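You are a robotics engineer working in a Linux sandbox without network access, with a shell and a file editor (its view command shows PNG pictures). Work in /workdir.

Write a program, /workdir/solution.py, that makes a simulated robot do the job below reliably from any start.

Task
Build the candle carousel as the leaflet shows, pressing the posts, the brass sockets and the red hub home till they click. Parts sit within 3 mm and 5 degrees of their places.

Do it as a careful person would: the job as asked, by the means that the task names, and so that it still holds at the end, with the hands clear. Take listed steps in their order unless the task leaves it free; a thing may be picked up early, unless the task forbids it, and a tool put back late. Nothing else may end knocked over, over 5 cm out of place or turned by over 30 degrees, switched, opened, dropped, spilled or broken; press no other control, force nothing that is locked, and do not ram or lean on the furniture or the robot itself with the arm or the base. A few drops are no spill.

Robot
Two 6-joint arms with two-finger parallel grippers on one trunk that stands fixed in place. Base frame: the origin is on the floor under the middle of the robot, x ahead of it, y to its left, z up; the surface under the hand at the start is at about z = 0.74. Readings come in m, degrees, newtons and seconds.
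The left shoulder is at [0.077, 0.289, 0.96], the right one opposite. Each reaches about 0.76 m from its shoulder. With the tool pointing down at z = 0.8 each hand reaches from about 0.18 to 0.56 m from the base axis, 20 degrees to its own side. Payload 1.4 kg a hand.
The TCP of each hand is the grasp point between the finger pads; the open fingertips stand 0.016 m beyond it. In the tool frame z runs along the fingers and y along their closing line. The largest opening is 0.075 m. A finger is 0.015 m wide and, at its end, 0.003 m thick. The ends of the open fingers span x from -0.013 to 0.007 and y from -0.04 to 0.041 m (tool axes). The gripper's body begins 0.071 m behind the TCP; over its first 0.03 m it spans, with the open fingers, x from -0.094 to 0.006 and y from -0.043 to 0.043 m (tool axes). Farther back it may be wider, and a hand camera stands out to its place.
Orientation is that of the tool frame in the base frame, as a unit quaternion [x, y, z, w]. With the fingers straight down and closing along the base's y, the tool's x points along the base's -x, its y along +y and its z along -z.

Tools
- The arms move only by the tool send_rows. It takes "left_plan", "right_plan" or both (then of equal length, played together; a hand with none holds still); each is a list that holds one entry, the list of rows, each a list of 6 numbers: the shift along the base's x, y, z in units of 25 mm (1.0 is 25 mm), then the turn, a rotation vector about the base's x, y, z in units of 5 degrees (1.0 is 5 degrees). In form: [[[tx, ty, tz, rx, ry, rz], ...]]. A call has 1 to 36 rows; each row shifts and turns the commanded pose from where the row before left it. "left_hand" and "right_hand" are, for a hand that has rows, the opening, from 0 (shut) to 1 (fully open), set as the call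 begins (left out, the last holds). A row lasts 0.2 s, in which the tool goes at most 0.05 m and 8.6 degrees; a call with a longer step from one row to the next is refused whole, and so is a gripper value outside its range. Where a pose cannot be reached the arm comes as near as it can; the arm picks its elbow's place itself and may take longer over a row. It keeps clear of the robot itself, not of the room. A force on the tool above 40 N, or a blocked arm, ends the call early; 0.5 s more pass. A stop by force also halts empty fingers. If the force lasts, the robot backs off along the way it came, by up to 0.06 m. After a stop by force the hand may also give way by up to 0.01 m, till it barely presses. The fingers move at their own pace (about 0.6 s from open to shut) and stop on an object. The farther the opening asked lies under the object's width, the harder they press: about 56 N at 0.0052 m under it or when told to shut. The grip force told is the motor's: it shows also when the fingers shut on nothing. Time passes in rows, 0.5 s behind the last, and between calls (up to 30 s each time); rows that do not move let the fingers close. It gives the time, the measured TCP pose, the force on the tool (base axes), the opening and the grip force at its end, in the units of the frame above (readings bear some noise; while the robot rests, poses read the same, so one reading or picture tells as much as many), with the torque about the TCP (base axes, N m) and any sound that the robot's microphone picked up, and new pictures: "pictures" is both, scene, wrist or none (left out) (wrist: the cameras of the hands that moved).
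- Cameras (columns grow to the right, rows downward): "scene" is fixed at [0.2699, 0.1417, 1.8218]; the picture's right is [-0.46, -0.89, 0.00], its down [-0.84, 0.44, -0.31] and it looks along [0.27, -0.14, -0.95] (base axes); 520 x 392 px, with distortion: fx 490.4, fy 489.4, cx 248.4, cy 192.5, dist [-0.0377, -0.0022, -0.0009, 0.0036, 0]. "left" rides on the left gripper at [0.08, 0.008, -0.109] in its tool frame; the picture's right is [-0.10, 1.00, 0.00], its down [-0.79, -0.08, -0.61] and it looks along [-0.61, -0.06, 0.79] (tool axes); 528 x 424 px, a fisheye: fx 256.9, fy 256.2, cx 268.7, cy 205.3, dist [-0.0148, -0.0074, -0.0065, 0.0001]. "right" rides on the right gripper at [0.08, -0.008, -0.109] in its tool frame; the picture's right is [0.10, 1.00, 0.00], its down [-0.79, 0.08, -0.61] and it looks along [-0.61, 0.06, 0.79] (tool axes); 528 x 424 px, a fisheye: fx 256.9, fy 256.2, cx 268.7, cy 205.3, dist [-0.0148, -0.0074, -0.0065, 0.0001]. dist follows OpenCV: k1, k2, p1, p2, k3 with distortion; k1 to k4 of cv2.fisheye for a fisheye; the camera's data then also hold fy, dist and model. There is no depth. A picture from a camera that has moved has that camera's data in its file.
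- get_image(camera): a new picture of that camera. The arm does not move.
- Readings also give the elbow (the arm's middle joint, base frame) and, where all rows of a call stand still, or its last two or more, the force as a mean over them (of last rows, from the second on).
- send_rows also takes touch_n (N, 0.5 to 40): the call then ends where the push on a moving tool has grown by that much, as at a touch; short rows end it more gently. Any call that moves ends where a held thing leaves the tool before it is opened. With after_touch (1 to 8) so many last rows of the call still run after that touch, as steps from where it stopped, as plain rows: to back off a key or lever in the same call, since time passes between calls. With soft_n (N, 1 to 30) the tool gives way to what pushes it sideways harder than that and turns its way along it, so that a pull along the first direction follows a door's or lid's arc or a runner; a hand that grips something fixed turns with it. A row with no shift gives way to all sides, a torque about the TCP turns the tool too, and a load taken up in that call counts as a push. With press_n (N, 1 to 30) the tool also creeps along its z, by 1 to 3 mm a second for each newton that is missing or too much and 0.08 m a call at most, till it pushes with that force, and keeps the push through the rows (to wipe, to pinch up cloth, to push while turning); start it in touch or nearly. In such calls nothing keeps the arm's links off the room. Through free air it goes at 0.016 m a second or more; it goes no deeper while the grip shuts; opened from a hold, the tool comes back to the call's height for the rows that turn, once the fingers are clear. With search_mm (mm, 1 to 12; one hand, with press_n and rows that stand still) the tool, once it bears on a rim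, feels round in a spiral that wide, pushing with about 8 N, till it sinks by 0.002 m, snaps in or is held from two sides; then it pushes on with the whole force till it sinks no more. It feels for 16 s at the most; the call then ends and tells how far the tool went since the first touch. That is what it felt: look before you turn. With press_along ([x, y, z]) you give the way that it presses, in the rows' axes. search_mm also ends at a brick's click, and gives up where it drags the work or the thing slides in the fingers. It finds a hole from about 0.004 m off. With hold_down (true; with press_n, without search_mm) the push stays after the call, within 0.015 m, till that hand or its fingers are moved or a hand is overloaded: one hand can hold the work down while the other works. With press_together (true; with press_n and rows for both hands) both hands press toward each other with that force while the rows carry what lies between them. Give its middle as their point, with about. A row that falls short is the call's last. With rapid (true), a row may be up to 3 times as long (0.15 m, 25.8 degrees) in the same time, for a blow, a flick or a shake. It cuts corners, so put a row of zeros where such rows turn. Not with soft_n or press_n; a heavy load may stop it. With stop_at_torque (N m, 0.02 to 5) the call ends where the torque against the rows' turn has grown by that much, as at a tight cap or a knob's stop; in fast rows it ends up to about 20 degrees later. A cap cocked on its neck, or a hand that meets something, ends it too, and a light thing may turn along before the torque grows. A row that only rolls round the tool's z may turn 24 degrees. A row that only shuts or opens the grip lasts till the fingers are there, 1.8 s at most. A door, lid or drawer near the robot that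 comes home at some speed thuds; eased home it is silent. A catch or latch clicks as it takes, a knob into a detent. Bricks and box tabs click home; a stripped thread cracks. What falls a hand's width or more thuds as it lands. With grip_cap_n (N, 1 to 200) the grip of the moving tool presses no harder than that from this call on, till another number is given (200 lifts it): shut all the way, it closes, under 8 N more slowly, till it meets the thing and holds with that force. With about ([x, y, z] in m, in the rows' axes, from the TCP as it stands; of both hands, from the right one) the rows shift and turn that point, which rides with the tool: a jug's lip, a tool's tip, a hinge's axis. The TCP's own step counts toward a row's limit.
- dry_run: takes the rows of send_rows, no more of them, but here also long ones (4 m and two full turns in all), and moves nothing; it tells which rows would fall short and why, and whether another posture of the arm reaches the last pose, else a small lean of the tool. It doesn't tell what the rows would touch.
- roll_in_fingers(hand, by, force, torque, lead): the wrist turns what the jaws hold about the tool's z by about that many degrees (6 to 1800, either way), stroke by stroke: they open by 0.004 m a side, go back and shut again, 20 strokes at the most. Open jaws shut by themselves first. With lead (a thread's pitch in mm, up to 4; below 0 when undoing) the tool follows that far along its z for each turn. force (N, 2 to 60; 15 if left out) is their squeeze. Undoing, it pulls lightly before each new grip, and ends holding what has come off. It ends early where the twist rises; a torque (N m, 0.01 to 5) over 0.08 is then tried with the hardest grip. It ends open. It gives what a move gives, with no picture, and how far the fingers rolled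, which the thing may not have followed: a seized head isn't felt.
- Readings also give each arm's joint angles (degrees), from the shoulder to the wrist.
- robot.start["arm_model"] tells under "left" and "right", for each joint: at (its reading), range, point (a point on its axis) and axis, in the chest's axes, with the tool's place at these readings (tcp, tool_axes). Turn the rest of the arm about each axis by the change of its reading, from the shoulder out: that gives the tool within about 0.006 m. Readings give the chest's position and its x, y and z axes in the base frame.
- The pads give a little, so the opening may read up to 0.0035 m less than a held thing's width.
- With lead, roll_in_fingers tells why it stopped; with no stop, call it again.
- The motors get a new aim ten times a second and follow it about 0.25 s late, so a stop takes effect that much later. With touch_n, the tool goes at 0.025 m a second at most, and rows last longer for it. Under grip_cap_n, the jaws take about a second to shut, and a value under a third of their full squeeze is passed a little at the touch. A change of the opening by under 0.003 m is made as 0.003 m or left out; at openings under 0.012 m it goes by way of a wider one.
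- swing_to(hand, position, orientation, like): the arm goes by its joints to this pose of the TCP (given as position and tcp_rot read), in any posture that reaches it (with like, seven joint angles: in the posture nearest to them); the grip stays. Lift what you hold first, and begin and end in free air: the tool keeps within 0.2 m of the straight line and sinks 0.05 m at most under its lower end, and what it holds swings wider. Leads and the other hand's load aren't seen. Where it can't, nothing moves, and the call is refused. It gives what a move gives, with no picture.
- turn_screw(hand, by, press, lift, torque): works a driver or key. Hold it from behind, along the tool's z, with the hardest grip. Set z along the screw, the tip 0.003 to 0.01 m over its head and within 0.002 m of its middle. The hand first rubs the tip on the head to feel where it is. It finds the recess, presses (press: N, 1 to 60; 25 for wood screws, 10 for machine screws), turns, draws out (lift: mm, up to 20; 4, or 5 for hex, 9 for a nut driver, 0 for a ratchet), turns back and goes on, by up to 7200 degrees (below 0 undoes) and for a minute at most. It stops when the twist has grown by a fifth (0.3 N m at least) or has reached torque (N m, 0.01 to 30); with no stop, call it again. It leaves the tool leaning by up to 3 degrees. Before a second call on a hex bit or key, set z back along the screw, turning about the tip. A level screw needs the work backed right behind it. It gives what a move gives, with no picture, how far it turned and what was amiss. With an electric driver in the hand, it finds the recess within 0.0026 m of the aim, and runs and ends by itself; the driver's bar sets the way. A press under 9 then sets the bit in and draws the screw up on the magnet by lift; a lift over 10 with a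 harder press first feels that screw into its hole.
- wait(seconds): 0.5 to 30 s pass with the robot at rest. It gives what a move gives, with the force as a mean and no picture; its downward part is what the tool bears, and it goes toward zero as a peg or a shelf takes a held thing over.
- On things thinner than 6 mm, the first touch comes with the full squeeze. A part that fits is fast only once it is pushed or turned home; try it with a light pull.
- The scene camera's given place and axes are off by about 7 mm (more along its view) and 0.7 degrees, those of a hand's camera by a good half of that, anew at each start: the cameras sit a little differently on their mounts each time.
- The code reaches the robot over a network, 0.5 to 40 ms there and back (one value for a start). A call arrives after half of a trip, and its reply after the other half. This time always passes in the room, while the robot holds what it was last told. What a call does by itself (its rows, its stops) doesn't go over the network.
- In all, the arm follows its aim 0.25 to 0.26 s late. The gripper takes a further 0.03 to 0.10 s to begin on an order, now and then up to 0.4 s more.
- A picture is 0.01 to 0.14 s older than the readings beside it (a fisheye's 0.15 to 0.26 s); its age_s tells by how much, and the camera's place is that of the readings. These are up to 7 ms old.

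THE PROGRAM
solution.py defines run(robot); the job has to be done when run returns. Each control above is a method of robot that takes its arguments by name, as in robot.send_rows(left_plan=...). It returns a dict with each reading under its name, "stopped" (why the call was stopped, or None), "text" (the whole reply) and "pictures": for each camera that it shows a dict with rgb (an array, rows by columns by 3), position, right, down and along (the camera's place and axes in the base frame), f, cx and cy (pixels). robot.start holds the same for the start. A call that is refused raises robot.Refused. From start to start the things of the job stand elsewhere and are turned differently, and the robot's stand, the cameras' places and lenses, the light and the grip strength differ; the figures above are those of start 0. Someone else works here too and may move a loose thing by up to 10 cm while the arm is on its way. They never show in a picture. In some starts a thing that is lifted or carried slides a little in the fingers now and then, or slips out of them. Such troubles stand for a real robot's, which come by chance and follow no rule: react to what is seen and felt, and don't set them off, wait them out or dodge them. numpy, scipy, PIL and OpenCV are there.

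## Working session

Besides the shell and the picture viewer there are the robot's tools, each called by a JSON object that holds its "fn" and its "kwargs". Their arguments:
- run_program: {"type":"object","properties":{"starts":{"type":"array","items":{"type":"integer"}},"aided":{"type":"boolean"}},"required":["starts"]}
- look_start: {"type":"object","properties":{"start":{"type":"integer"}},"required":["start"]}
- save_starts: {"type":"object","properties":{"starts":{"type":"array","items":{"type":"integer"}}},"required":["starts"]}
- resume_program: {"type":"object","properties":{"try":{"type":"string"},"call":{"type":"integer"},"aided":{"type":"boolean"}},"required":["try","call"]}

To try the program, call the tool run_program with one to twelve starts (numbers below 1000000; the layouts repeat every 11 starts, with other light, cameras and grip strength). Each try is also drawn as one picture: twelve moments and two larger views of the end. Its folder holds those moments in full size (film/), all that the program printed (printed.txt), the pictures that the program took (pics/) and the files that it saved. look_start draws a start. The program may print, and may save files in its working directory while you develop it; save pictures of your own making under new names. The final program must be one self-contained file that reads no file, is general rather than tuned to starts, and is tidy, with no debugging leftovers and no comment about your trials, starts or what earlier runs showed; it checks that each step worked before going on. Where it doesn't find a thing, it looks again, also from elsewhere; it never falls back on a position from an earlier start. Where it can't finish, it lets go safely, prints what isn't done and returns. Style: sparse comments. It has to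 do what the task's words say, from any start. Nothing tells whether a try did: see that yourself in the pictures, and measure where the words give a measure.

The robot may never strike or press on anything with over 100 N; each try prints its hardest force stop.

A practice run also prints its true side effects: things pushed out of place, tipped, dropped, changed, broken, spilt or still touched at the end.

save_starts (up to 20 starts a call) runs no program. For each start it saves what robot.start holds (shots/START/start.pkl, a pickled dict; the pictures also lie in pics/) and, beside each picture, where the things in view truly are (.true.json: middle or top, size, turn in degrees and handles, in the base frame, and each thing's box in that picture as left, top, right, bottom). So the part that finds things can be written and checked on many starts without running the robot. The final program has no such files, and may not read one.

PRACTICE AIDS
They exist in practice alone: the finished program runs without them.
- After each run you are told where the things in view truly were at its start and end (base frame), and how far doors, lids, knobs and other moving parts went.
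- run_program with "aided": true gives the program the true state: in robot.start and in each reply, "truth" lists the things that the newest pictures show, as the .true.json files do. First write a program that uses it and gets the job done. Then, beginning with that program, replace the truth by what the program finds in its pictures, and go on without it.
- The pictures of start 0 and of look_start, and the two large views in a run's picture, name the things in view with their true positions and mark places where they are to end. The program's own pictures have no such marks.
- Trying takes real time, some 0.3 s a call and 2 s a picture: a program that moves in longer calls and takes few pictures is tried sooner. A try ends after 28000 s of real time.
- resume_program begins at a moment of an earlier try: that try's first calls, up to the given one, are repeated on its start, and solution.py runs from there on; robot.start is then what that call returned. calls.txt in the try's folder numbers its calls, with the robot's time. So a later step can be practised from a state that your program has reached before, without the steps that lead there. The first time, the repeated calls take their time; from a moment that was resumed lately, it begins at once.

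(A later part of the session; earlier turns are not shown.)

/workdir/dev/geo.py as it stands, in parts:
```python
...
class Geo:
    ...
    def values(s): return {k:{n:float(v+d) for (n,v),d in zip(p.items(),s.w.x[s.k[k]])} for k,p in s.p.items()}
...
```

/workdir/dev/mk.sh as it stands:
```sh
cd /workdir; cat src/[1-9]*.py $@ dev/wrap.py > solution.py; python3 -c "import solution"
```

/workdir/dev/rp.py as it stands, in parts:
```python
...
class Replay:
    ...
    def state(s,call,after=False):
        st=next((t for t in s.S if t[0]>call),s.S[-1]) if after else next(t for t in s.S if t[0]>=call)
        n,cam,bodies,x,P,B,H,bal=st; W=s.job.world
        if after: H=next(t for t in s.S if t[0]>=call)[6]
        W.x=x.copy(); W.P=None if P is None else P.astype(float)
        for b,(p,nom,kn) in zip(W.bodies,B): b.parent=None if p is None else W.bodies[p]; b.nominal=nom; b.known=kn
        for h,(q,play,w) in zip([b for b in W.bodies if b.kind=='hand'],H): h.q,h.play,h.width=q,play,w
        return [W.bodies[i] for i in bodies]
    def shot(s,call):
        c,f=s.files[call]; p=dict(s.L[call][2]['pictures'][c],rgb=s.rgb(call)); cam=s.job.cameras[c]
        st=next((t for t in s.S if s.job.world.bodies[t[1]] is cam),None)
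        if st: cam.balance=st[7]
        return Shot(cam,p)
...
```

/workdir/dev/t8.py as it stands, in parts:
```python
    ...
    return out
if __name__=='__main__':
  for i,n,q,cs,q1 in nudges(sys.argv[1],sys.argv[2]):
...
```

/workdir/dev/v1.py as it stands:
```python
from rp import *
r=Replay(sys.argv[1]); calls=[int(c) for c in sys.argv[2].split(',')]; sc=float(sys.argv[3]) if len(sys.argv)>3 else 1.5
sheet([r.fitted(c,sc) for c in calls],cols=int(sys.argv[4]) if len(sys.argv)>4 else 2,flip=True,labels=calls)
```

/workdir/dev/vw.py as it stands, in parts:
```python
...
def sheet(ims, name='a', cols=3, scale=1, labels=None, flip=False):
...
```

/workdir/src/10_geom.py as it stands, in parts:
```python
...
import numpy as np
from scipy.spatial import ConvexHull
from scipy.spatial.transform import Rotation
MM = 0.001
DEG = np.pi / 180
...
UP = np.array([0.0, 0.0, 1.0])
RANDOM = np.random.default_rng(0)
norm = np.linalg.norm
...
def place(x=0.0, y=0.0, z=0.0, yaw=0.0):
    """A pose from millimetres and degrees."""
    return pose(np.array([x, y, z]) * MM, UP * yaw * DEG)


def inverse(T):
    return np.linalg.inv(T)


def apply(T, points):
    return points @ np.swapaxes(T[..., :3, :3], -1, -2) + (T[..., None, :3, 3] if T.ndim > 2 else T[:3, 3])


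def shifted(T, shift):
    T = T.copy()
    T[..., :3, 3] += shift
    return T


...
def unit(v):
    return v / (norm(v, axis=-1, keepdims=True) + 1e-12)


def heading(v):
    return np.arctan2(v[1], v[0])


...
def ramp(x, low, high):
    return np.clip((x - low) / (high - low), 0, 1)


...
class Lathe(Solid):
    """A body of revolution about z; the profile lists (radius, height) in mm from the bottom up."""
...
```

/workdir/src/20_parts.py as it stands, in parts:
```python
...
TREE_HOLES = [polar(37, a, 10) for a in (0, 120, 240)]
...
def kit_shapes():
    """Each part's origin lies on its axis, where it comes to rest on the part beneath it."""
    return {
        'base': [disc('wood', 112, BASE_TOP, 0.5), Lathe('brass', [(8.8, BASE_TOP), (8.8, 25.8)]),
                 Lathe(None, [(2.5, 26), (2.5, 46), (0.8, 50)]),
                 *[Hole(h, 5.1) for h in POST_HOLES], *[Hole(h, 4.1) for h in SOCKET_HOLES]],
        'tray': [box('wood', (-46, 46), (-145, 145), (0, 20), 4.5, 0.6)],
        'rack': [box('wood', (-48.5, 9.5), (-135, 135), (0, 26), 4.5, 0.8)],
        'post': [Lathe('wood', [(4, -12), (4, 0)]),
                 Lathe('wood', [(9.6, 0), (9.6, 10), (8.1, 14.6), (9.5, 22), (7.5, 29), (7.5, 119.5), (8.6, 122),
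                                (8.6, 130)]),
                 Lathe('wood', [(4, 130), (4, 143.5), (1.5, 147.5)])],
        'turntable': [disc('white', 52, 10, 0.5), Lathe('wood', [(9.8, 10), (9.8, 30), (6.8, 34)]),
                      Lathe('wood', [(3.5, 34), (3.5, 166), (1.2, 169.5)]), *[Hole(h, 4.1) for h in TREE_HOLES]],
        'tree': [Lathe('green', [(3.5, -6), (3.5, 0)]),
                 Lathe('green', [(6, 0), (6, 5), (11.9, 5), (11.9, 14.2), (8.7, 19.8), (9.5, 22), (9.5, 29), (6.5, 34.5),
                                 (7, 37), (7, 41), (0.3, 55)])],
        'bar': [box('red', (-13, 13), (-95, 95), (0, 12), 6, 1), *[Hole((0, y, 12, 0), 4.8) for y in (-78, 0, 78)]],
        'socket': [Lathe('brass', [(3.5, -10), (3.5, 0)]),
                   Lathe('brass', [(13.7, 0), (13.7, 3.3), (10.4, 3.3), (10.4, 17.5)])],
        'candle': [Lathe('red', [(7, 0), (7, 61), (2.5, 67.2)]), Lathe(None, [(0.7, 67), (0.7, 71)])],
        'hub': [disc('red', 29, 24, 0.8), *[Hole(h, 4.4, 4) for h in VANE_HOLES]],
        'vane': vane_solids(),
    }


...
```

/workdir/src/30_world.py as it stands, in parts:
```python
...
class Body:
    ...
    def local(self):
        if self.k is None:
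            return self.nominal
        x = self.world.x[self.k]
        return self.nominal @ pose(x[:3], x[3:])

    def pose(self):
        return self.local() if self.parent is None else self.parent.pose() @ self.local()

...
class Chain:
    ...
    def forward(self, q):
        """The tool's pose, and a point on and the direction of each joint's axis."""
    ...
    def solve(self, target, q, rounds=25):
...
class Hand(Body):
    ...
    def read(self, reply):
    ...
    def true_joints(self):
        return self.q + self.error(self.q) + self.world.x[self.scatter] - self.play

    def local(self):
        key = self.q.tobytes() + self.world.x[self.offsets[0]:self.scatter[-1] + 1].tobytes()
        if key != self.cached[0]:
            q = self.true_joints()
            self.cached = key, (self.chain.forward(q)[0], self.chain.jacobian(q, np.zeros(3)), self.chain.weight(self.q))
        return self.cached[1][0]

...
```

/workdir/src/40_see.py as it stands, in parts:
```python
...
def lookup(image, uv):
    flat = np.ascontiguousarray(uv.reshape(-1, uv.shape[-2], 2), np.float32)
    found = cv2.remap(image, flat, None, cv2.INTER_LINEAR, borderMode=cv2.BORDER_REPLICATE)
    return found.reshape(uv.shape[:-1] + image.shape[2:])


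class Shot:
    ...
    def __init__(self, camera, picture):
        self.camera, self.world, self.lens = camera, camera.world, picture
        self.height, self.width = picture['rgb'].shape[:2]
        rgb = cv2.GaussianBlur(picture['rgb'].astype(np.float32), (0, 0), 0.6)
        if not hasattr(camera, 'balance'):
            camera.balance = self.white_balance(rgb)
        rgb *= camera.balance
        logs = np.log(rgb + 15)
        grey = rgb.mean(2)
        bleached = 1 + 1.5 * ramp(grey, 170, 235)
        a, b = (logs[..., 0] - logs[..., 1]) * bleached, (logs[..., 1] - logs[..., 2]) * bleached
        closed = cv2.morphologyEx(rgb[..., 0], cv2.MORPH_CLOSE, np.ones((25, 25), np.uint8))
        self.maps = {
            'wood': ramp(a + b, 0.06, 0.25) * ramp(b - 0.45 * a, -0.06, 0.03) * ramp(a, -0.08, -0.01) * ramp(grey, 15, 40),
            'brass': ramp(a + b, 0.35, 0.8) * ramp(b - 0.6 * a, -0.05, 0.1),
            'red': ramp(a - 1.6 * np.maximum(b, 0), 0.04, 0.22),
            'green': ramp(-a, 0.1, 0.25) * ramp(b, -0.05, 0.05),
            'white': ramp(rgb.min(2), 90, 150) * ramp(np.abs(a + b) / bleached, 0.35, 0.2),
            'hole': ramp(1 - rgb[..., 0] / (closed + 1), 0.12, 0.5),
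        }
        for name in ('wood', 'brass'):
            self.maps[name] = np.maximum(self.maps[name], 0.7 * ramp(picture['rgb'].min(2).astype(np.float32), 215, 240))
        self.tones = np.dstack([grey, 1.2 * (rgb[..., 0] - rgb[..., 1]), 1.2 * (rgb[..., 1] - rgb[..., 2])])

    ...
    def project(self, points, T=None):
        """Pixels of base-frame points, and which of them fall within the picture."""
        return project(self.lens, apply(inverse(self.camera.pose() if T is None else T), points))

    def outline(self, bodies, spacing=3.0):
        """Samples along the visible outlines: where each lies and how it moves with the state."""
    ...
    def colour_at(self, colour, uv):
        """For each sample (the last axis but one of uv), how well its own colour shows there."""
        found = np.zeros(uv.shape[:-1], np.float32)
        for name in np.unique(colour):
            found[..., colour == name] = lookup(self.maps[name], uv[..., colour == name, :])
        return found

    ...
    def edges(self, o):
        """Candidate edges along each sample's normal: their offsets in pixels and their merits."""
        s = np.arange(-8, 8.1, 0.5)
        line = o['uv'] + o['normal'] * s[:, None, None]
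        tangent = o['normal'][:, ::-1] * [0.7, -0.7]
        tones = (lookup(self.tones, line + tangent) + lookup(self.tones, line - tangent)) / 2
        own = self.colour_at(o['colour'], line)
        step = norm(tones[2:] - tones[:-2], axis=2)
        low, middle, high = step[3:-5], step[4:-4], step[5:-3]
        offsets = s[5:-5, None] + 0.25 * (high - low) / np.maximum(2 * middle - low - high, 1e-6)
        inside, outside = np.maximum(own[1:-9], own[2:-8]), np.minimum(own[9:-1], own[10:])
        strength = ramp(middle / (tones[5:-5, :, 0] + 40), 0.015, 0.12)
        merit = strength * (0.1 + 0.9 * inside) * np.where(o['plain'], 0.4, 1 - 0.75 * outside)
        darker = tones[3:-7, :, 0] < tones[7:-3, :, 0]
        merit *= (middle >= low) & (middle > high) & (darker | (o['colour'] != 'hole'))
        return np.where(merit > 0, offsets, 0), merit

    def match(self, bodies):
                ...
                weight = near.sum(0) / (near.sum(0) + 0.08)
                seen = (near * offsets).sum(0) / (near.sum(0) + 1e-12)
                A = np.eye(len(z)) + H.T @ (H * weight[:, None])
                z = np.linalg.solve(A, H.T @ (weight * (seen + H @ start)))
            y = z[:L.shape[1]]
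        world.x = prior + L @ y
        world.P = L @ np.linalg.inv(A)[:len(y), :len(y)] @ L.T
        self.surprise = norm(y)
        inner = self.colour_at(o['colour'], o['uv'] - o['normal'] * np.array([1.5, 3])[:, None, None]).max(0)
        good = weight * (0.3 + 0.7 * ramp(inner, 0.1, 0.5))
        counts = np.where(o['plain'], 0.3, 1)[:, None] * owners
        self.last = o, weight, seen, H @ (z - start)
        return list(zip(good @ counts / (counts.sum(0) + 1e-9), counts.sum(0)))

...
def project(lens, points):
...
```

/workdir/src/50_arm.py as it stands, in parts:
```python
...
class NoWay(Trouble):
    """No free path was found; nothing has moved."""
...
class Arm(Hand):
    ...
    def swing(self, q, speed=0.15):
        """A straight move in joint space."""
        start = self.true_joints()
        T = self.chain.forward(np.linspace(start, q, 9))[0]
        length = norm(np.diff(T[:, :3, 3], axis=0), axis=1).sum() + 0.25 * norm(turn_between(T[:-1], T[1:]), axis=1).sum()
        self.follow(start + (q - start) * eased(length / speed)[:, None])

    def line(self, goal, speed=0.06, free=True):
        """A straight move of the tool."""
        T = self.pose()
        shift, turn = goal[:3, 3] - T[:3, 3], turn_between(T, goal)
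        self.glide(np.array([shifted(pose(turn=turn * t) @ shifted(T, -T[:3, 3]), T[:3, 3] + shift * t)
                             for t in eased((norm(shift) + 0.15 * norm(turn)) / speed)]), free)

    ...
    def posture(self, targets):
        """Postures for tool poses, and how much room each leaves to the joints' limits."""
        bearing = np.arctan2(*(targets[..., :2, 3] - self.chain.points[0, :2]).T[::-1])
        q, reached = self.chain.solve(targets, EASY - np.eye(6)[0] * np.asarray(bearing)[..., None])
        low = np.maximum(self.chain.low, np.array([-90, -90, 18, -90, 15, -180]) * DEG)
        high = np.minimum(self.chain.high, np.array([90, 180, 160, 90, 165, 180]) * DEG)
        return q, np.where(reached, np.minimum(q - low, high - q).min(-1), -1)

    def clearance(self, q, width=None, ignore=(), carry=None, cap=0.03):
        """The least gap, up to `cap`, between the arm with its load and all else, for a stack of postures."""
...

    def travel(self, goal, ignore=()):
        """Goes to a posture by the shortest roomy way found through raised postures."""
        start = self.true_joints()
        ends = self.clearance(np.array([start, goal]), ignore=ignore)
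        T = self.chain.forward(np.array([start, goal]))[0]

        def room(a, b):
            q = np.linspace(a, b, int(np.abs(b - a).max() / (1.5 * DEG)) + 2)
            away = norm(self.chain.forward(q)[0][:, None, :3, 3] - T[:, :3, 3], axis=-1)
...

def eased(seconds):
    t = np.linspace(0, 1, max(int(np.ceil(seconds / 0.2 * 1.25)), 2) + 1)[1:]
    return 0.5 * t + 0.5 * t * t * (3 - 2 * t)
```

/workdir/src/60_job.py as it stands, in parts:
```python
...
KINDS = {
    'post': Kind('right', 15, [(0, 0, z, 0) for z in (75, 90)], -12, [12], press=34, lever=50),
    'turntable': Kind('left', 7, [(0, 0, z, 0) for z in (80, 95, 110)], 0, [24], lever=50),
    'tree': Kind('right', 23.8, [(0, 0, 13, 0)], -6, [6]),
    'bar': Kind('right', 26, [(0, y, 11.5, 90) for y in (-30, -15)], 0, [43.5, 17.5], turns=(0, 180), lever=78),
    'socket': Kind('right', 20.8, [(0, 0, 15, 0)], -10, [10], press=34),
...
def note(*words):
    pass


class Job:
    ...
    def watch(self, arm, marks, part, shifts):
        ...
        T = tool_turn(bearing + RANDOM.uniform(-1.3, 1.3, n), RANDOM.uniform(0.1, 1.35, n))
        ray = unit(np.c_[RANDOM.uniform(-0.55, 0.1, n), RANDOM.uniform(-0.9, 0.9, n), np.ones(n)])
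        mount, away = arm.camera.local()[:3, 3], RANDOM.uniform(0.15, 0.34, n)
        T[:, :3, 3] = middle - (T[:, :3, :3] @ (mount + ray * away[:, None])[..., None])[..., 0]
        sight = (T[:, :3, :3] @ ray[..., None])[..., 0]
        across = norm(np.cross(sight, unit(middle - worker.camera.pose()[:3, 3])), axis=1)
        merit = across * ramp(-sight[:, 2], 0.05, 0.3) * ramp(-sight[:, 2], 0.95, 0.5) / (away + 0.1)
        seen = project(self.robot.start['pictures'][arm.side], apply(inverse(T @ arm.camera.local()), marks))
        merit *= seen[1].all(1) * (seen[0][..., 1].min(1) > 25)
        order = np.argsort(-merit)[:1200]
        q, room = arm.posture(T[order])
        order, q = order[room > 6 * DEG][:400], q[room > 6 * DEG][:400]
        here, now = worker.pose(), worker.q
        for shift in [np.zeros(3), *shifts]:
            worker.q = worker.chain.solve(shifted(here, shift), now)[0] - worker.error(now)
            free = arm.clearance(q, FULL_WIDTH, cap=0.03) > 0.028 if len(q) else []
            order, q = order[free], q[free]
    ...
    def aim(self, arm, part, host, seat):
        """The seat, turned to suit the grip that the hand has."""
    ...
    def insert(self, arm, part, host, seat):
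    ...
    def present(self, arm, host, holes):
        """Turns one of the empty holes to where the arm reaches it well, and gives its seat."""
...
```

View /workdir/view/a.png

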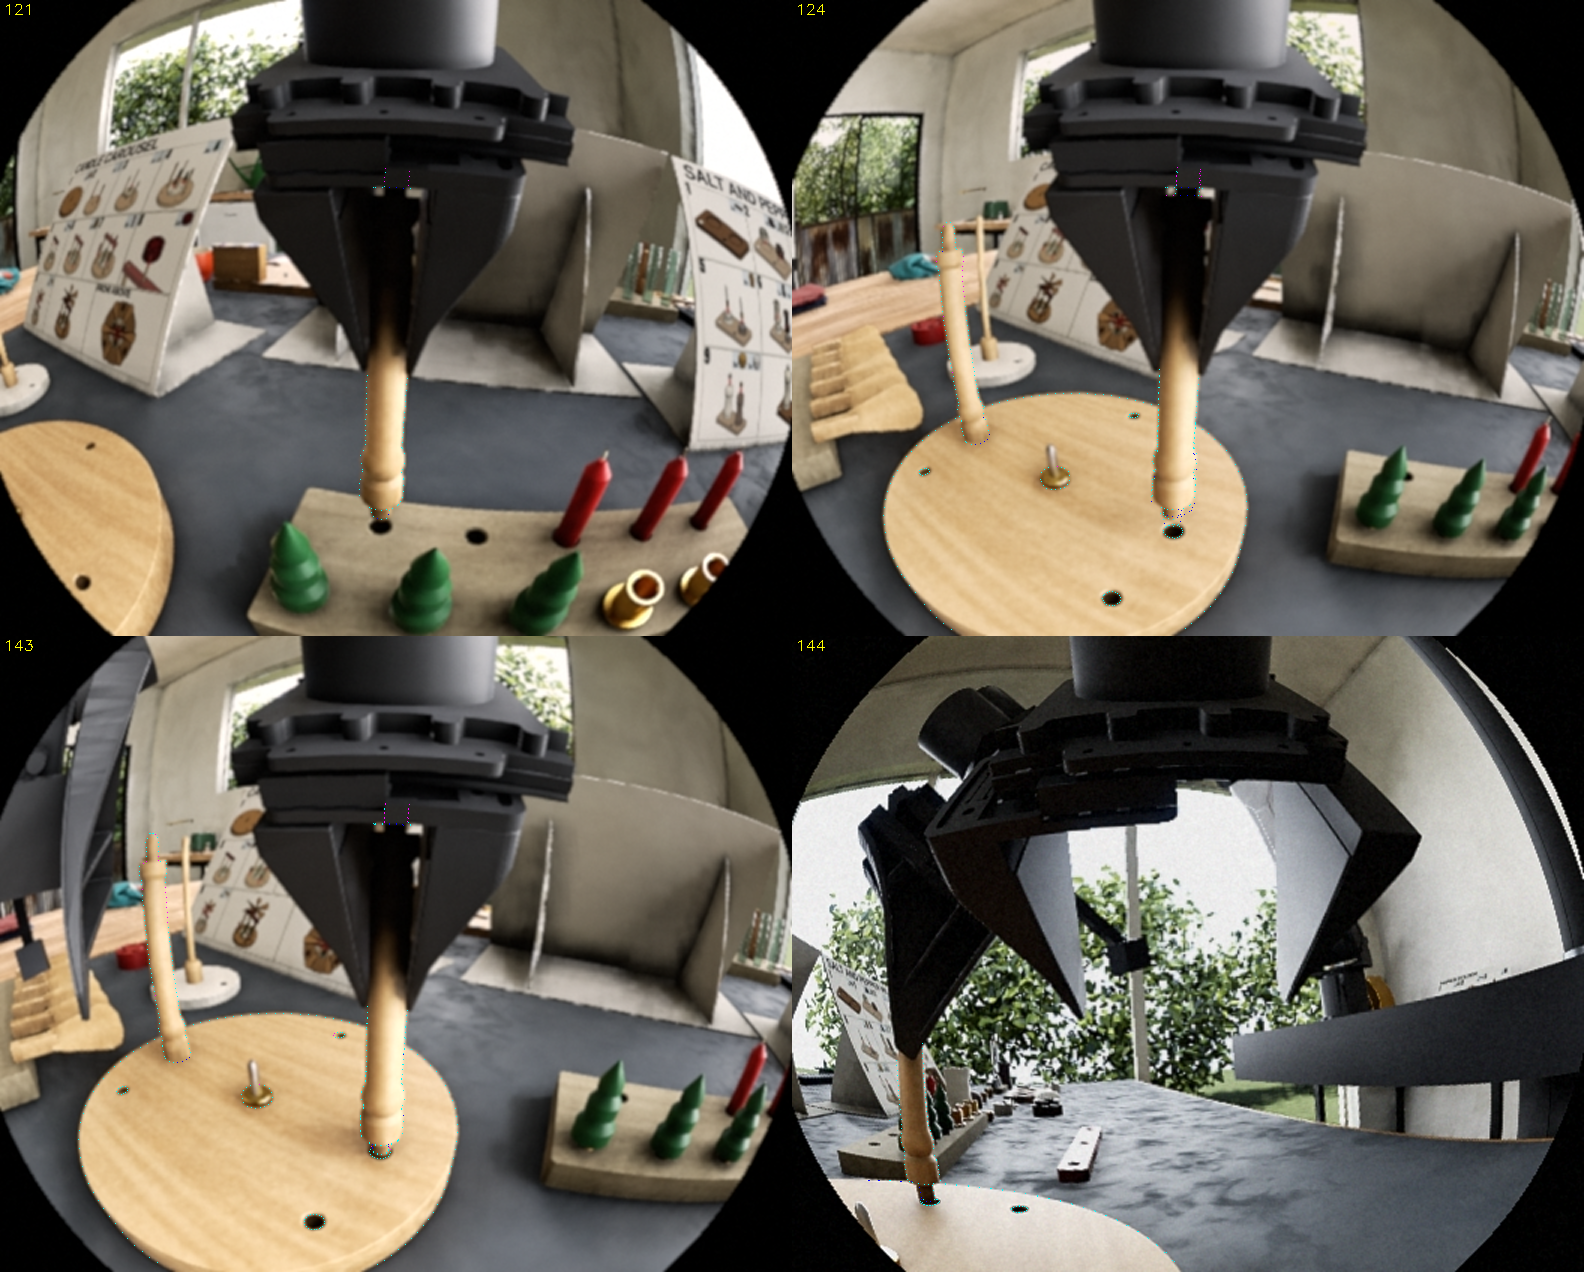

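```bash
cd /workdir/dev; export OMP_NUM_THREADS=1; cat > v2.py <<'E'
from rp import *
def zoom(r,call,point=None,half=30,scale=6,wire=True,gamma=0.8):
    r.state(call,after=True); sh=r.shot(call); J=r.job
    held=[b for b in J.world.bodies if b.parent in J.arms.values() and b.kind in KINDS]
    p=point if point is not None else apply(held[0].pose(),UP*KINDS[held[0].kind].tip*0.3)
    if callable(p): p=p(J)
    uv=np.round(sh.project(p[None])[0][0]).astype(int)
    rgb=np.pad(r.rgb(call),((half,half),(half,half),(0,0))); uv=np.clip(uv,0,[527,423])
    im=rgb[uv[1]:uv[1]+2*half,uv[0]:uv[0]+2*half]
    im=cv2.resize(((im/255.)**gamma*255).astype(np.uint8),None,fx=scale,fy=scale,interpolation=cv2.INTER_CUBIC)
    o=sh.outline([b for b in J.world.bodies if b.solids and b.present() and b.kind not in('hand','finger','fence')],2.0)
    if o is not None and wire:
        off,m=sh.edges(o); w=(m*np.exp(-0.5*(off/0.9)**2)).sum(0)
        for u,a,pl in zip(o['uv'],w,o['plain']):
            cv2.circle(im,tuple(int(v) for v in np.round((u-uv+half+0.5)*scale-0.5)),1,(0,255,255) if a>0.08 else (0,0,255) if pl else (255,0,255),-1)
    return im
if __name__=='__main__':
    r=Replay(sys.argv[1]); calls=[int(c) for c in sys.argv[2].split(',')]; half=int(sys.argv[3]) if len(sys.argv)>3 else 30
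    sheet([zoom(r,c,half=half,scale=180/half) for c in calls],cols=4,flip=True,labels=calls)
E
python3 v2.py 014 41,42,62,63,129,130,143,144 2>&1 | tail -3; awk '$1>=40 && $1<=64' ../runs/014_start0/notes.txt | grep fit
```

```text
    c,f=s.files[call]; p=dict(s.L[call][2]['pictures'][c],rgb=s.rgb(call)); cam=s.job.cameras[c]
        ~~~~~~~^^^^^^
KeyError: 41
40   fit right post:0.62/55 s1.6
40   fit right post:0.65/53 s1.8
43   fit right base:0.88/121 s2.1
43   fit right post:0.57/62 s1.2
43   fit right post:0.62/57 s0.9
47   fit right base:0.87/120 s1.6
47   fit right post:0.57/56 s0.8
47   fit right post:0.64/52 s1.2
48   fit left base:0.79/106 s1.3
48   fit left post:0.85/50 s3.4
53   fit right base:0.86/120 s1.0
53   fit right post:0.57/53 s0.4
53   fit right post:0.63/50 s0.9
54   fit left base:0.80/107 s0.7
54   fit left post:0.85/48 s1.7
62   fit right base:0.84/121 s0.7
62   fit right post:0.61/52 s0.6
62   fit right post:0.68/48 s1.1
63   fit left base:0.77/102 s0.8
63   fit left post:0.86/48 s1.3
```

```bash
cd /workdir/dev; export OMP_NUM_THREADS=1; python3 v2.py 014 40,48,62,63,129,130,143,144 2>&1 | tail -3
```

```text
(no output)
```

View /workdir/view/a.png

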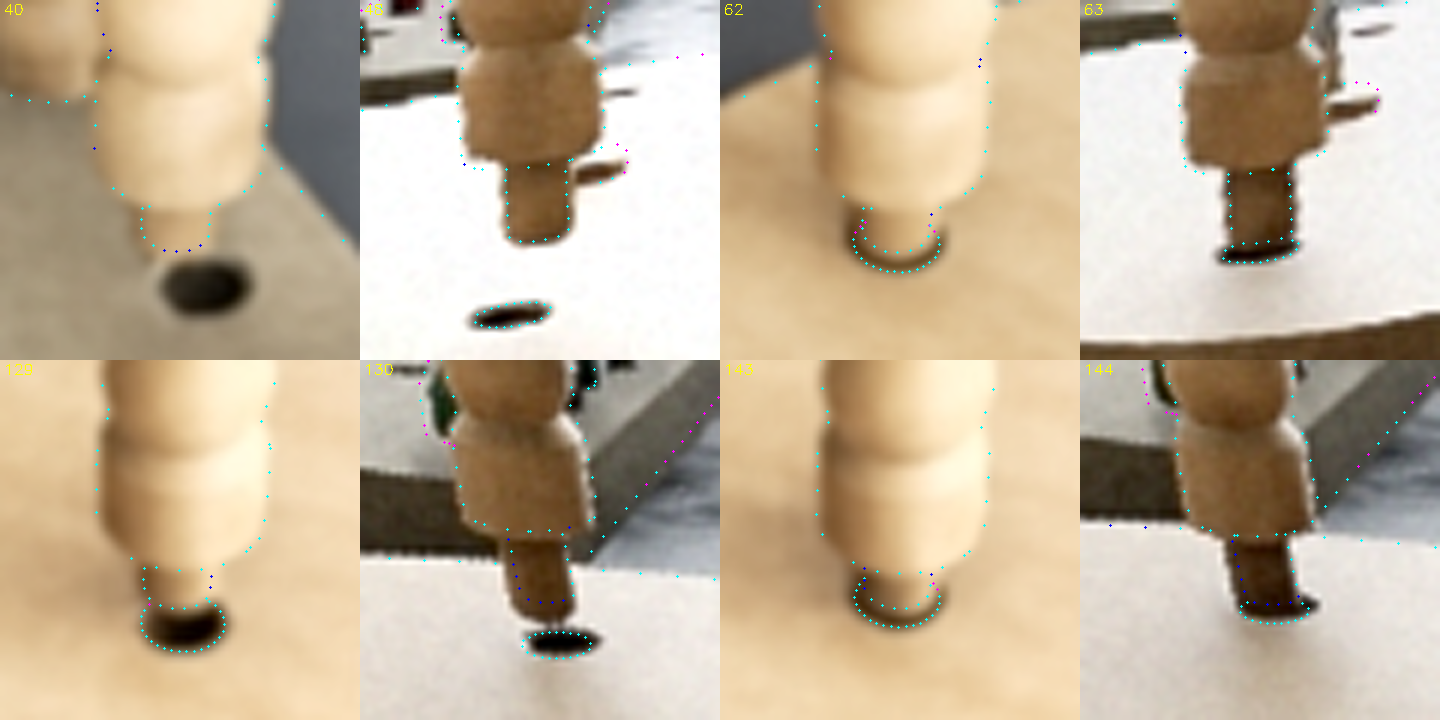

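```bash
cd /workdir/dev; export OMP_NUM_THREADS=1; awk '$1>=330' ../runs/014_start0/notes.txt | grep fit; python3 v1.py 014 328,329,339,349 1.2; cat > t9.py <<'E'
from rp import *
r=Replay('014'); r.state(349); J=r.job; a=J.arms['right']; part=J.stock['tree'][0]
seat=J.aim(a,part,J.turntable,place(*TREE_HOLES[1]))
G=shifted(J.turntable.pose()@seat,UP*0.026)@inverse(part.local()); q=a.posture(G)[0]
print(a.true_joints()/DEG,q/DEG,G[:3,3]); print(a.clearance(np.linspace(a.true_joints(),q,30))*1000)
E
python3 t9.py
```

```text
337   fit right tray:0.85/70 cand:0.72/18 cand:0.87/34 cand:0.85/32 tree:0.76/69 tree:0.73/72 tree:0.64/65 sock:0.75/37 sock:0.72/18 s2.0
339   fit right tray:0.82/60 cand:0.46/16 cand:0.83/37 cand:0.92/17 tree:0.63/83 tree:0.69/84 tree:0.59/75 sock:0.76/38 s2.4
342   fit right tray:0.85/54 cand:0.09/10 cand:0.86/35 cand:0.90/15 tree:0.29/86 tree:0.43/71 tree:0.49/74 sock:0.69/28 s2.2
342   fit right tray:0.85/54 cand:0.09/10 cand:0.87/36 cand:0.90/15 tree:0.42/72 tree:0.47/76 sock:0.71/29 s2.0
342   fit right tray:0.86/53 cand:0.08/10 cand:0.87/35 cand:0.91/14 tree:0.32/85 tree:0.41/71 tree:0.49/73 sock:0.67/27 s1.7
342   fit right tray:0.85/54 cand:0.10/10 cand:0.87/35 cand:0.91/14 tree:0.44/72 tree:0.47/76 sock:0.69/29 s1.3
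349   fit right tree:0.24/66 s1.3
349   fit right tree:0.25/56 s3.5
[  7.81  31.87 118.79 -18.68  89.46   0.11] [ 42.66  33.95 107.37   2.89 123.88  37.6 ] [ 0.45 -0.03  0.82]
[ 20.41  23.06  22.78  22.75  24.06  17.21   9.51   2.    -5.36  -8.73 -15.28 -18.32 -16.82 -15.08 -13.08 -10.83  -9.43 -13.89 -13.19  -5.99  -8.38 -10.04 -11.46  -8.36  -4.56  -1.76   1.14
   5.85  11.6   16.25]
```

View /workdir/view/a.png

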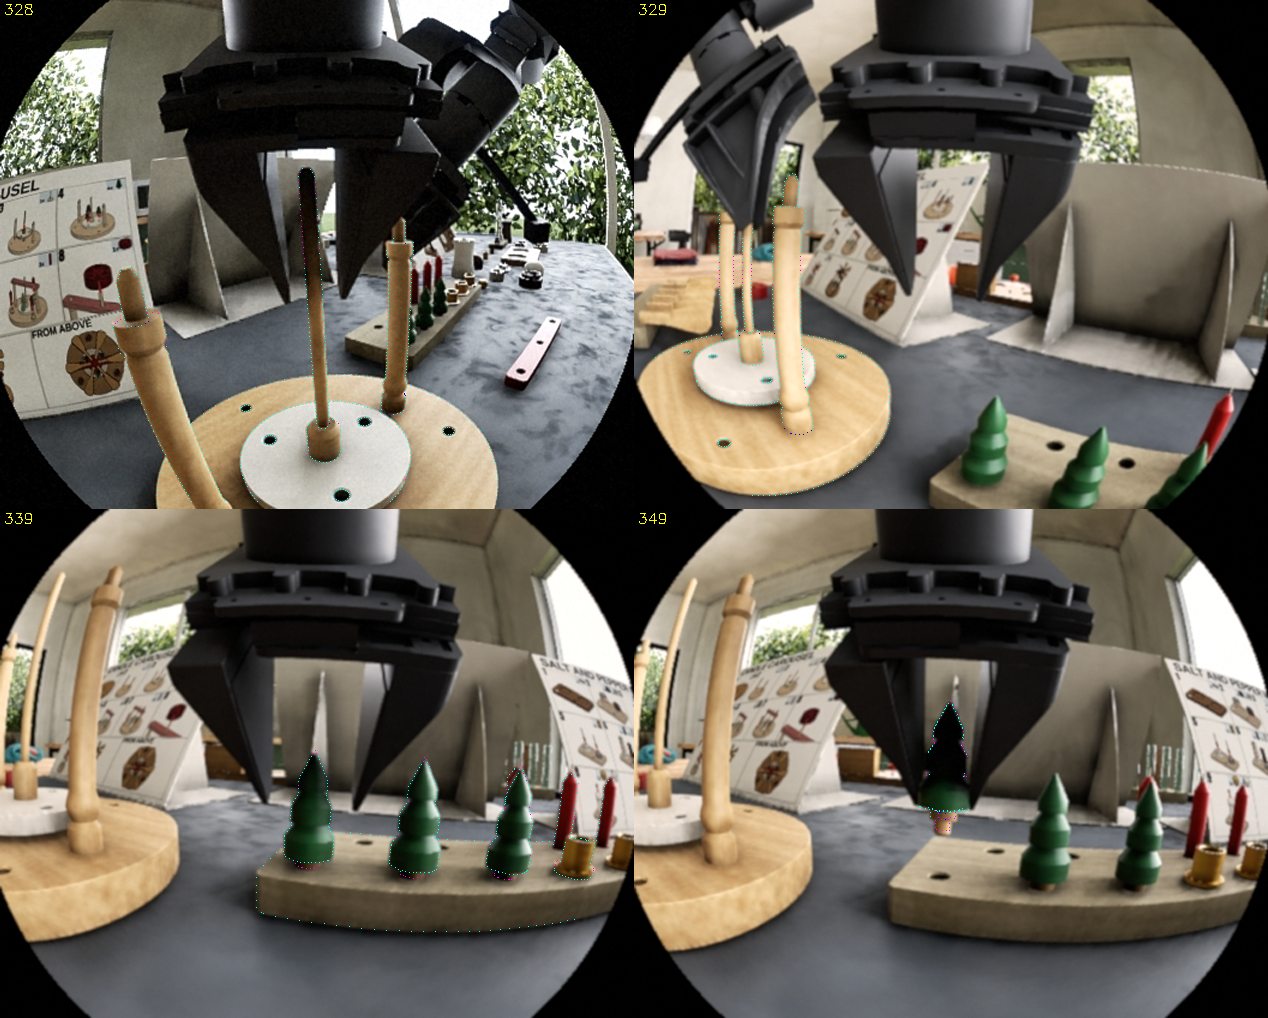

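```bash
cd /workdir; export OMP_NUM_THREADS=1; python3 - <<'E'
p='/workdir/src/50_arm.py'; s=open(p).read()
a=s.index('    def travel(self'); b=s.index('def eased')
s=s[:a]+'''    def waypoints(self, ends, count):
        """Roomy postures above and behind the two ends of a way."""
        T = self.chain.forward(ends)[0][np.arange(count) % 2]
        back = unit((T[:, :3, 3] - self.chain.points[0]) * [1, 1, 0] + 0.6 * T[:, :3, 2] * [1, 1, 0])
        size = RANDOM.uniform(0.15, 1, (count, 1))
        shift = RANDOM.uniform(0, 0.26, (count, 1)) * UP - RANDOM.uniform(0, 0.24, (count, 1)) * back
        q = self.chain.solve(shifted(T, size * (shift + RANDOM.normal(0, 0.025, (count, 3)))), ends[np.arange(count) % 2], 8)[0]
        q += (ends.mean(0) - q) * np.clip(RANDOM.normal(0, 0.5, (count, 1)), 0, 1) * [1, 0, 0, 0, 1, 1] * size
        q = np.clip(q, self.chain.low + 4 * DEG, self.chain.high - 4 * DEG)
        return q[(self.clearance(q) > 0.02) & (self.chain.forward(q)[0][:, 0, 3] > 0.2)]

    def travel(self, goal):
        """Goes to a posture by the shortest roomy way."""
        nodes = np.array([self.true_joints(), goal])
        tight, ends, lacks = self.clearance(nodes), self.chain.forward(nodes)[0][:, :3, 3], {}

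        def lack(i, j):
            if (i, j) not in lacks:
                q = np.linspace(nodes[i], nodes[j], int(np.abs(nodes[j] - nodes[i]).max() / (1.5 * DEG)) + 4)
                away = norm(self.chain.forward(q)[0][:, None, :3, 3] - ends, axis=-1)
                wanted = np.minimum((tight + 0.15 * away).min(1) - 3 * MM, 0.026)
                lacks[i, j] = ((wanted - self.clearance(q)) / np.maximum(wanted, 2 * MM)).max()
            return lacks[i, j]

        for count, allowed in ((0, 0), (40, 0), (40, 0.2), (60, 0.4), (80, 0.65)):
            if count:
                nodes = np.vstack([nodes, self.waypoints(nodes[:2], count)])
            cost = 0.25 + norm((nodes[:, None] - nodes) * [1, 1, 0.8, 0.5, 0.4, 0.2], axis=-1)
            for i, j in [edge for edge, value in lacks.items() if value > allowed]:
                cost[i, j] = cost[j, i] = 0
            for _ in range(60):
                previous, route = dijkstra(cost, indices=0, return_predecessors=True)[1], [1]
                while previous[route[0]] >= 0:
                    route.insert(0, previous[route[0]])
                if route[0] != 0:
                    break
                blocked = next(((i, j) for i, j in zip(route, route[1:]) if lack(*sorted((i, j))) > allowed), None)
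                if blocked is None:
                    note('route', len(route), allowed, len(lacks))
                    for i in route[1:]:
                        self.swing(nodes[i])
                    return
                cost[blocked] = cost[blocked[::-1]] = 0
        raise NoWay(f'the {self.side} arm finds no free way')


'''+s[b:]
open(p,'w').write(s)
p='/workdir/src/10_geom.py'; s=open(p).read()
s=s.replace("from scipy.spatial import ConvexHull","from scipy.sparse.csgraph import dijkstra\nfrom scipy.spatial import ConvexHull")
open(p,'w').write(s)
p='/workdir/src/20_parts.py'; s=open(p).read()
s=s.replace("Lathe('wood', [(4, -12), (4, 0)])","Lathe('wood', [(3.5, -14), (4.5, -12.5), (4.5, 0)])")
s=s.replace("""[Lathe('green', [(3.5, -6), (3.5, 0)]),
                 Lathe('green', [(6, 0), (6, 5), (11.9, 5),""","""[Lathe('wood', [(2.8, -7), (3.5, -6), (3.5, 0), (6, 0), (6, 5)]),
                 Lathe('green', [(11.9, 5),""")
open(p,'w').write(s)
p='/workdir/src/40_see.py'; s=open(p).read()
s=s.replace("""        self.tones = np.dstack""","""        self.dark = ramp(rgb.max(2), 45, 20)
        self.tones = np.dstack""")
s=s.replace("""        strength = ramp(""","""        inside = np.maximum(inside, 0.5 * lookup(self.dark, line[1:-9]))
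        strength = ramp(""")
s=s.replace("""        inner = self.colour_at(o['colour'], o['uv'] - o['normal'] * np.array([1.5, 3])[:, None, None]).max(0)
        good = weight * (0.3 + 0.7 * ramp(inner, 0.1, 0.5))
        counts = np.where(o['plain'], 0.3, 1)[:, None] * owners
""","""        inner = o['uv'] - o['normal'] * np.array([1.5, 3])[:, None, None]
        good = weight * (0.3 + 0.7 * ramp(self.colour_at(o['colour'], inner).max(0), 0.1, 0.5))
        shaded = lookup(self.dark, inner).min(0) * (o['colour'] != 'hole')
        counts = (np.where(o['plain'], 0.3, 1) * (1 - 0.9 * shaded))[:, None] * owners
""")
open(p,'w').write(s)
p='/workdir/src/60_job.py'; s=open(p).read()
s=s.replace("-12, [12], press","-14, [14], press").replace("[(0, 0, 13, 0)], -6, [6])","[(0, 0, 13, 0)], -7, [7])")
s=s.replace("        merit *= seen[1].all(1) * (seen[0][..., 1].min(1) > 25)","        merit *= seen[1].all(1) * ramp(norm(seen[0].mean(1) - [265, 190], axis=1), 330, 120) * ramp(seen[0][..., 1].min(1), 20, 70)")
open(p,'w').write(s)
E
cat >> dev/t9.py <<'E'
import time
a.swing=lambda q:print(q/DEG)
for i in range(3):
    t=time.time(); a.travel(q); print(time.time()-t)
E
cd dev; python3 t9.py; sh mk.sh
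```

```text
[  7.81  31.87 118.79 -18.68  89.46   0.11] [ 42.66  33.95 107.37   2.89 123.88  37.6 ] [ 0.45 -0.03  0.82]
[ 20.41  22.06  21.78  21.79  22.42  17.21   9.51   2.    -5.36  -8.73 -15.28 -18.32 -16.82 -15.08 -13.08 -10.83  -9.43 -13.89 -13.19  -5.99  -8.38 -10.04 -11.46  -8.36  -4.56  -0.22   2.97
   7.56  11.6   16.25]Traceback (most recent call last):
  File "/workdir/dev/t9.py", line 9, in <module>
    t=time.time(); a.travel(q); print(time.time()-t)
                   ~~~~~~~~^^^
  File "/workdir/src/50_arm.py", line 235, in travel
    raise NoWay(f'the {self.side} arm finds no free way')
lib.NoWay: the right arm finds no free way
```

```bash
cd /workdir/dev; export OMP_NUM_THREADS=1; cat > t9.py <<'E'
from rp import *
r=Replay('014'); r.state(349); J=r.job; a=J.arms['right']; part=J.stock['tree'][0]
seat=J.aim(a,part,J.turntable,place(*TREE_HOLES[1]))
G=shifted(J.turntable.pose()@seat,UP*0.026)@inverse(part.local()); q=a.posture(G)[0]
print(a.true_joints()/DEG,q/DEG,G[:3,3], heading(G[:3,2])/DEG)
for d in ((0,0,1),(-1,0,0),(-1,0,1),(-.8,.5,.3)):
    Q,ok=a.chain.solve(np.array([shifted(G,np.array(d)*t) for t in np.arange(0,0.2,0.015)]),q); print(d,a.clearance(Q)*1000,ok*1)
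w=a.waypoints(np.array([a.true_joints(),q]),40); print(len(w)); print(a.chain.forward(w)[0][:,:3,3])
E
python3 t9.py
```

```text
[  7.81  31.87 118.79 -18.68  89.46   0.11] [ 42.66  33.95 107.37   2.89 123.88  37.6 ] [ 0.45 -0.03  0.82] -6.293601896527487
(0, 0, 1) [16.25 16.66 16.72 16.71 16.69 16.68 16.66 16.65 16.63 24.18 30.   30.   30.   30.  ] [1 1 1 1 1 1 1 1 1 1 1 1 1 1]
(-1, 0, 0) [16.25 18.88 19.95 28.27 30.   30.   30.   30.   30.   30.   30.   30.   30.   30.  ] [1 1 1 1 1 1 1 1 1 1 1 1 1 1]
(-1, 0, 1) [16.25 29.79 30.   30.   30.   30.   30.   30.   30.   30.   30.   30.   30.   30.  ] [1 1 1 1 1 1 1 1 1 1 1 1 1 1]
(-0.8, 0.5, 0.3) [16.25 23.41 28.92 30.   30.   30.   30.   30.   30.   30.   30.   30.   30.   30.  ] [1 1 1 1 1 1 1 1 1 1 1 1 1 1]
37
[[ 0.43 -0.23  0.92]
 [ 0.42 -0.04  0.84]
 [ 0.51 -0.23  0.83]
 [ 0.43 -0.04  0.83]
 [ 0.43 -0.21  0.9 ]
 [ 0.33 -0.07  1.06]
 [ 0.44 -0.19  0.81]
 [ 0.32 -0.08  0.95]
 [ 0.53 -0.23  0.82]
 [ 0.32 -0.21  1.  ]
 [ 0.33 -0.24  0.97]
 [ 0.42 -0.04  0.83]
 [ 0.53 -0.25  1.01]
 [ 0.36 -0.24  0.86]
 [ 0.39 -0.04  0.83]
 [ 0.5  -0.22  0.95]
 [ 0.35 -0.08  0.94]
 [ 0.46 -0.24  0.84]
 [ 0.36 -0.08  0.84]
 [ 0.51 -0.24  0.82]
 [ 0.39 -0.24  0.81]
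 [ 0.33 -0.07  0.92]
 [ 0.46 -0.26  0.88]
 [ 0.39 -0.05  0.92]
 [ 0.4  -0.26  0.85]
 [ 0.28 -0.15  1.03]
 [ 0.5  -0.22  0.89]
 [ 0.33 -0.06  0.82]
 [ 0.42 -0.22  0.93]
 [ 0.49 -0.21  0.84]
 [ 0.46 -0.08  1.06]
 [ 0.43 -0.28  0.87]
 [ 0.41 -0.05  0.88]
 [ 0.43 -0.25  0.89]
 [ 0.42 -0.05  1.02]
 [ 0.38 -0.22  1.01]
 [ 0.43 -0.05  0.86]]
```

```bash
cd /workdir; export OMP_NUM_THREADS=1; python3 - <<'E'
p='/workdir/src/50_arm.py'; s=open(p).read()
s=s.replace("size = RANDOM.uniform(0.15, 1, (count, 1))","size = RANDOM.uniform(0.1, 1, (count, 1)) ** 0.5")
s=s.replace("(self.clearance(q) > 0.02)","(self.clearance(q) > 0.027)")
s=s.replace("((0, 0), (40, 0), (40, 0.2), (60, 0.4), (80, 0.65))","((0, 0), (24, 0), (24, 0.15), (30, 0.3), (40, 0.5), (60, 0.7))")
s=s.replace("""                cost[blocked] = cost[blocked[::-1]] = 0
""","""                cost[blocked] = cost[blocked[::-1]] = 0
                for i in set(blocked) - {0, 1}:
                    cost[i] += 0.12 * (cost[i] > 0)
""")
open(p,'w').write(s)
E
cd dev; cat > t9.py <<'E'
from rp import *
import lib
lib.note=print
r=Replay('014'); r.state(349); J=r.job; a=J.arms['right']; part=J.stock['tree'][0]
seat=J.aim(a,part,J.turntable,place(*TREE_HOLES[1]))
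G=shifted(J.turntable.pose()@seat,UP*0.026)@inverse(part.local()); q=a.posture(G)[0]
import time
a.swing=lambda q:print('   ',a.chain.forward(q)[0][:3,3])
for i in range(4):
    t=time.time(); a.travel(q); print(time.time()-t)
E
python3 t9.py; sh mk.sh
```

```text
aim [3.53]
route 4 0 68
    [ 0.47 -0.22  0.9 ]
    [ 0.31 -0.07  0.87]
    [ 0.45 -0.03  0.82]
1.22114896774292
route 4 0 41
    [ 0.47 -0.24  0.93]
    [ 0.4  -0.08  0.98]
    [ 0.45 -0.03  0.82]
0.6856448650360107
route 4 0 41
    [ 0.49 -0.19  0.98]
    [ 0.38 -0.04  0.98]
    [ 0.45 -0.03  0.82]
0.7132360935211182
route 4 0 47
    [ 0.44 -0.23  0.88]
    [ 0.36 -0.06  0.93]
    [ 0.45 -0.03  0.82]
0.7164645195007324
```

{"fn": "run_program", "kwargs": {"starts": [0], "aided": true}}

```text
start 0: the program ran to its end; ended at 648 s after 513 calls; force stops 0; side effects: carousel fir0 is still touched; picture: runs/015_start0/film.png
truly, at the start (base frame, m): carousel base middle [0.484, -0.053, 0.765], turned -90.0 degrees; turntable middle [0.603, 0.161, 0.825], turned -97.0 degrees; fir tree middle [0.532, -0.232, 0.785], turned 1.0 degrees; small candle middle [0.586, -0.356, 0.782], turned 1.0 degrees; fir tree middle [0.533, -0.282, 0.785], turned 1.0 degrees; small candle middle [0.587, -0.406, 0.782], turned 1.0 degrees; fir tree middle [0.533, -0.332, 0.785], turned 1.0 degrees; small candle middle [0.587, -0.456, 0.782], turned 1.0 degrees; cross bar middle [0.385, -0.33, 0.746], turned -100.0 degrees; vane middle [0.473, 0.332, 0.766], turned -12.0 degrees; vane middle [0.463, 0.288, 0.766], turned -12.0 degrees; vane middle [0.453, 0.244, 0.766], turned -12.0 degrees; vane middle [0.444, 0.2, 0.766], turned -12.0 degrees; vane middle [0.434, 0.156, 0.766], turned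 -12.0 degrees; vane middle [0.424, 0.112, 0.766], turned -12.0 degrees; turned post middle [0.584, -0.256, 0.828], turned 1.0 degrees
truly, at the end (base frame, m): carousel base middle [0.484, -0.053, 0.765], turned -90.0 degrees; turntable middle [0.483, -0.052, 0.853], turned -129.0 degrees; fir tree middle [0.456, -0.031, 0.809], turned -23.0 degrees; small candle middle [0.586, -0.356, 0.782], turned 1.0 degrees; fir tree middle [0.533, -0.282, 0.785], turned 1.0 degrees; small candle middle [0.587, -0.406, 0.782], turned 1.0 degrees; fir tree middle [0.533, -0.332, 0.785], turned 1.0 degrees; small candle middle [0.587, -0.456, 0.782], turned 1.0 degrees; cross bar middle [0.385, -0.33, 0.746], turned -100.0 degrees; vane middle [0.473, 0.332, 0.766], turned -12.0 degrees; vane middle [0.463, 0.288, 0.766], turned -12.0 degrees; vane middle [0.453, 0.244, 0.766], turned -12.0 degrees; vane middle [0.444, 0.2, 0.766], turned -12.0 degrees; vane middle [0.434, 0.156, 0.766], turned -12.0 degrees; vane middle [0.424, 0.112, 0.766], turned -12.0 degrees; turned post middle [0.484, -0.131, 0.83], turned 17.0 degrees
Traceback (most recent call last):
  File "solution.py", line 1534, in run
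    try: _run(REC)
         ~~~~^^^^^
  File "solution.py", line 1489, in run
    Job(robot).build()
    ~~~~~~~~~~~~~~~~^^
  File "solution.py", line 1476, in build
    self.fit_part(part, self.turntable, self.present(right, self.turntable, TREE_HOLES))
    ~~~~~~~~~~~~~^^^^^^^^^^^^^^^^^^^^^^^^^^^^^^^^^^^^^^^^^^^^^^^^^^^^^^^^^^^^^^^^^^^^^^^
  File "solution.py", line 1405, in fit_part
    self.insert(arm, part, host, self.aim(arm, part, host, seat))
    ~~~~~~~~~~~^^^^^^^^^^^^^^^^^^^^^^^^^^^^^^^^^^^^^^^^^^^^^^^^^^
  File "solution.py", line 1378, in insert
    raise Trouble(f'the {part.kind} does not go in')
<run_path>.Trouble: the tree does not go in

cpu 77
```

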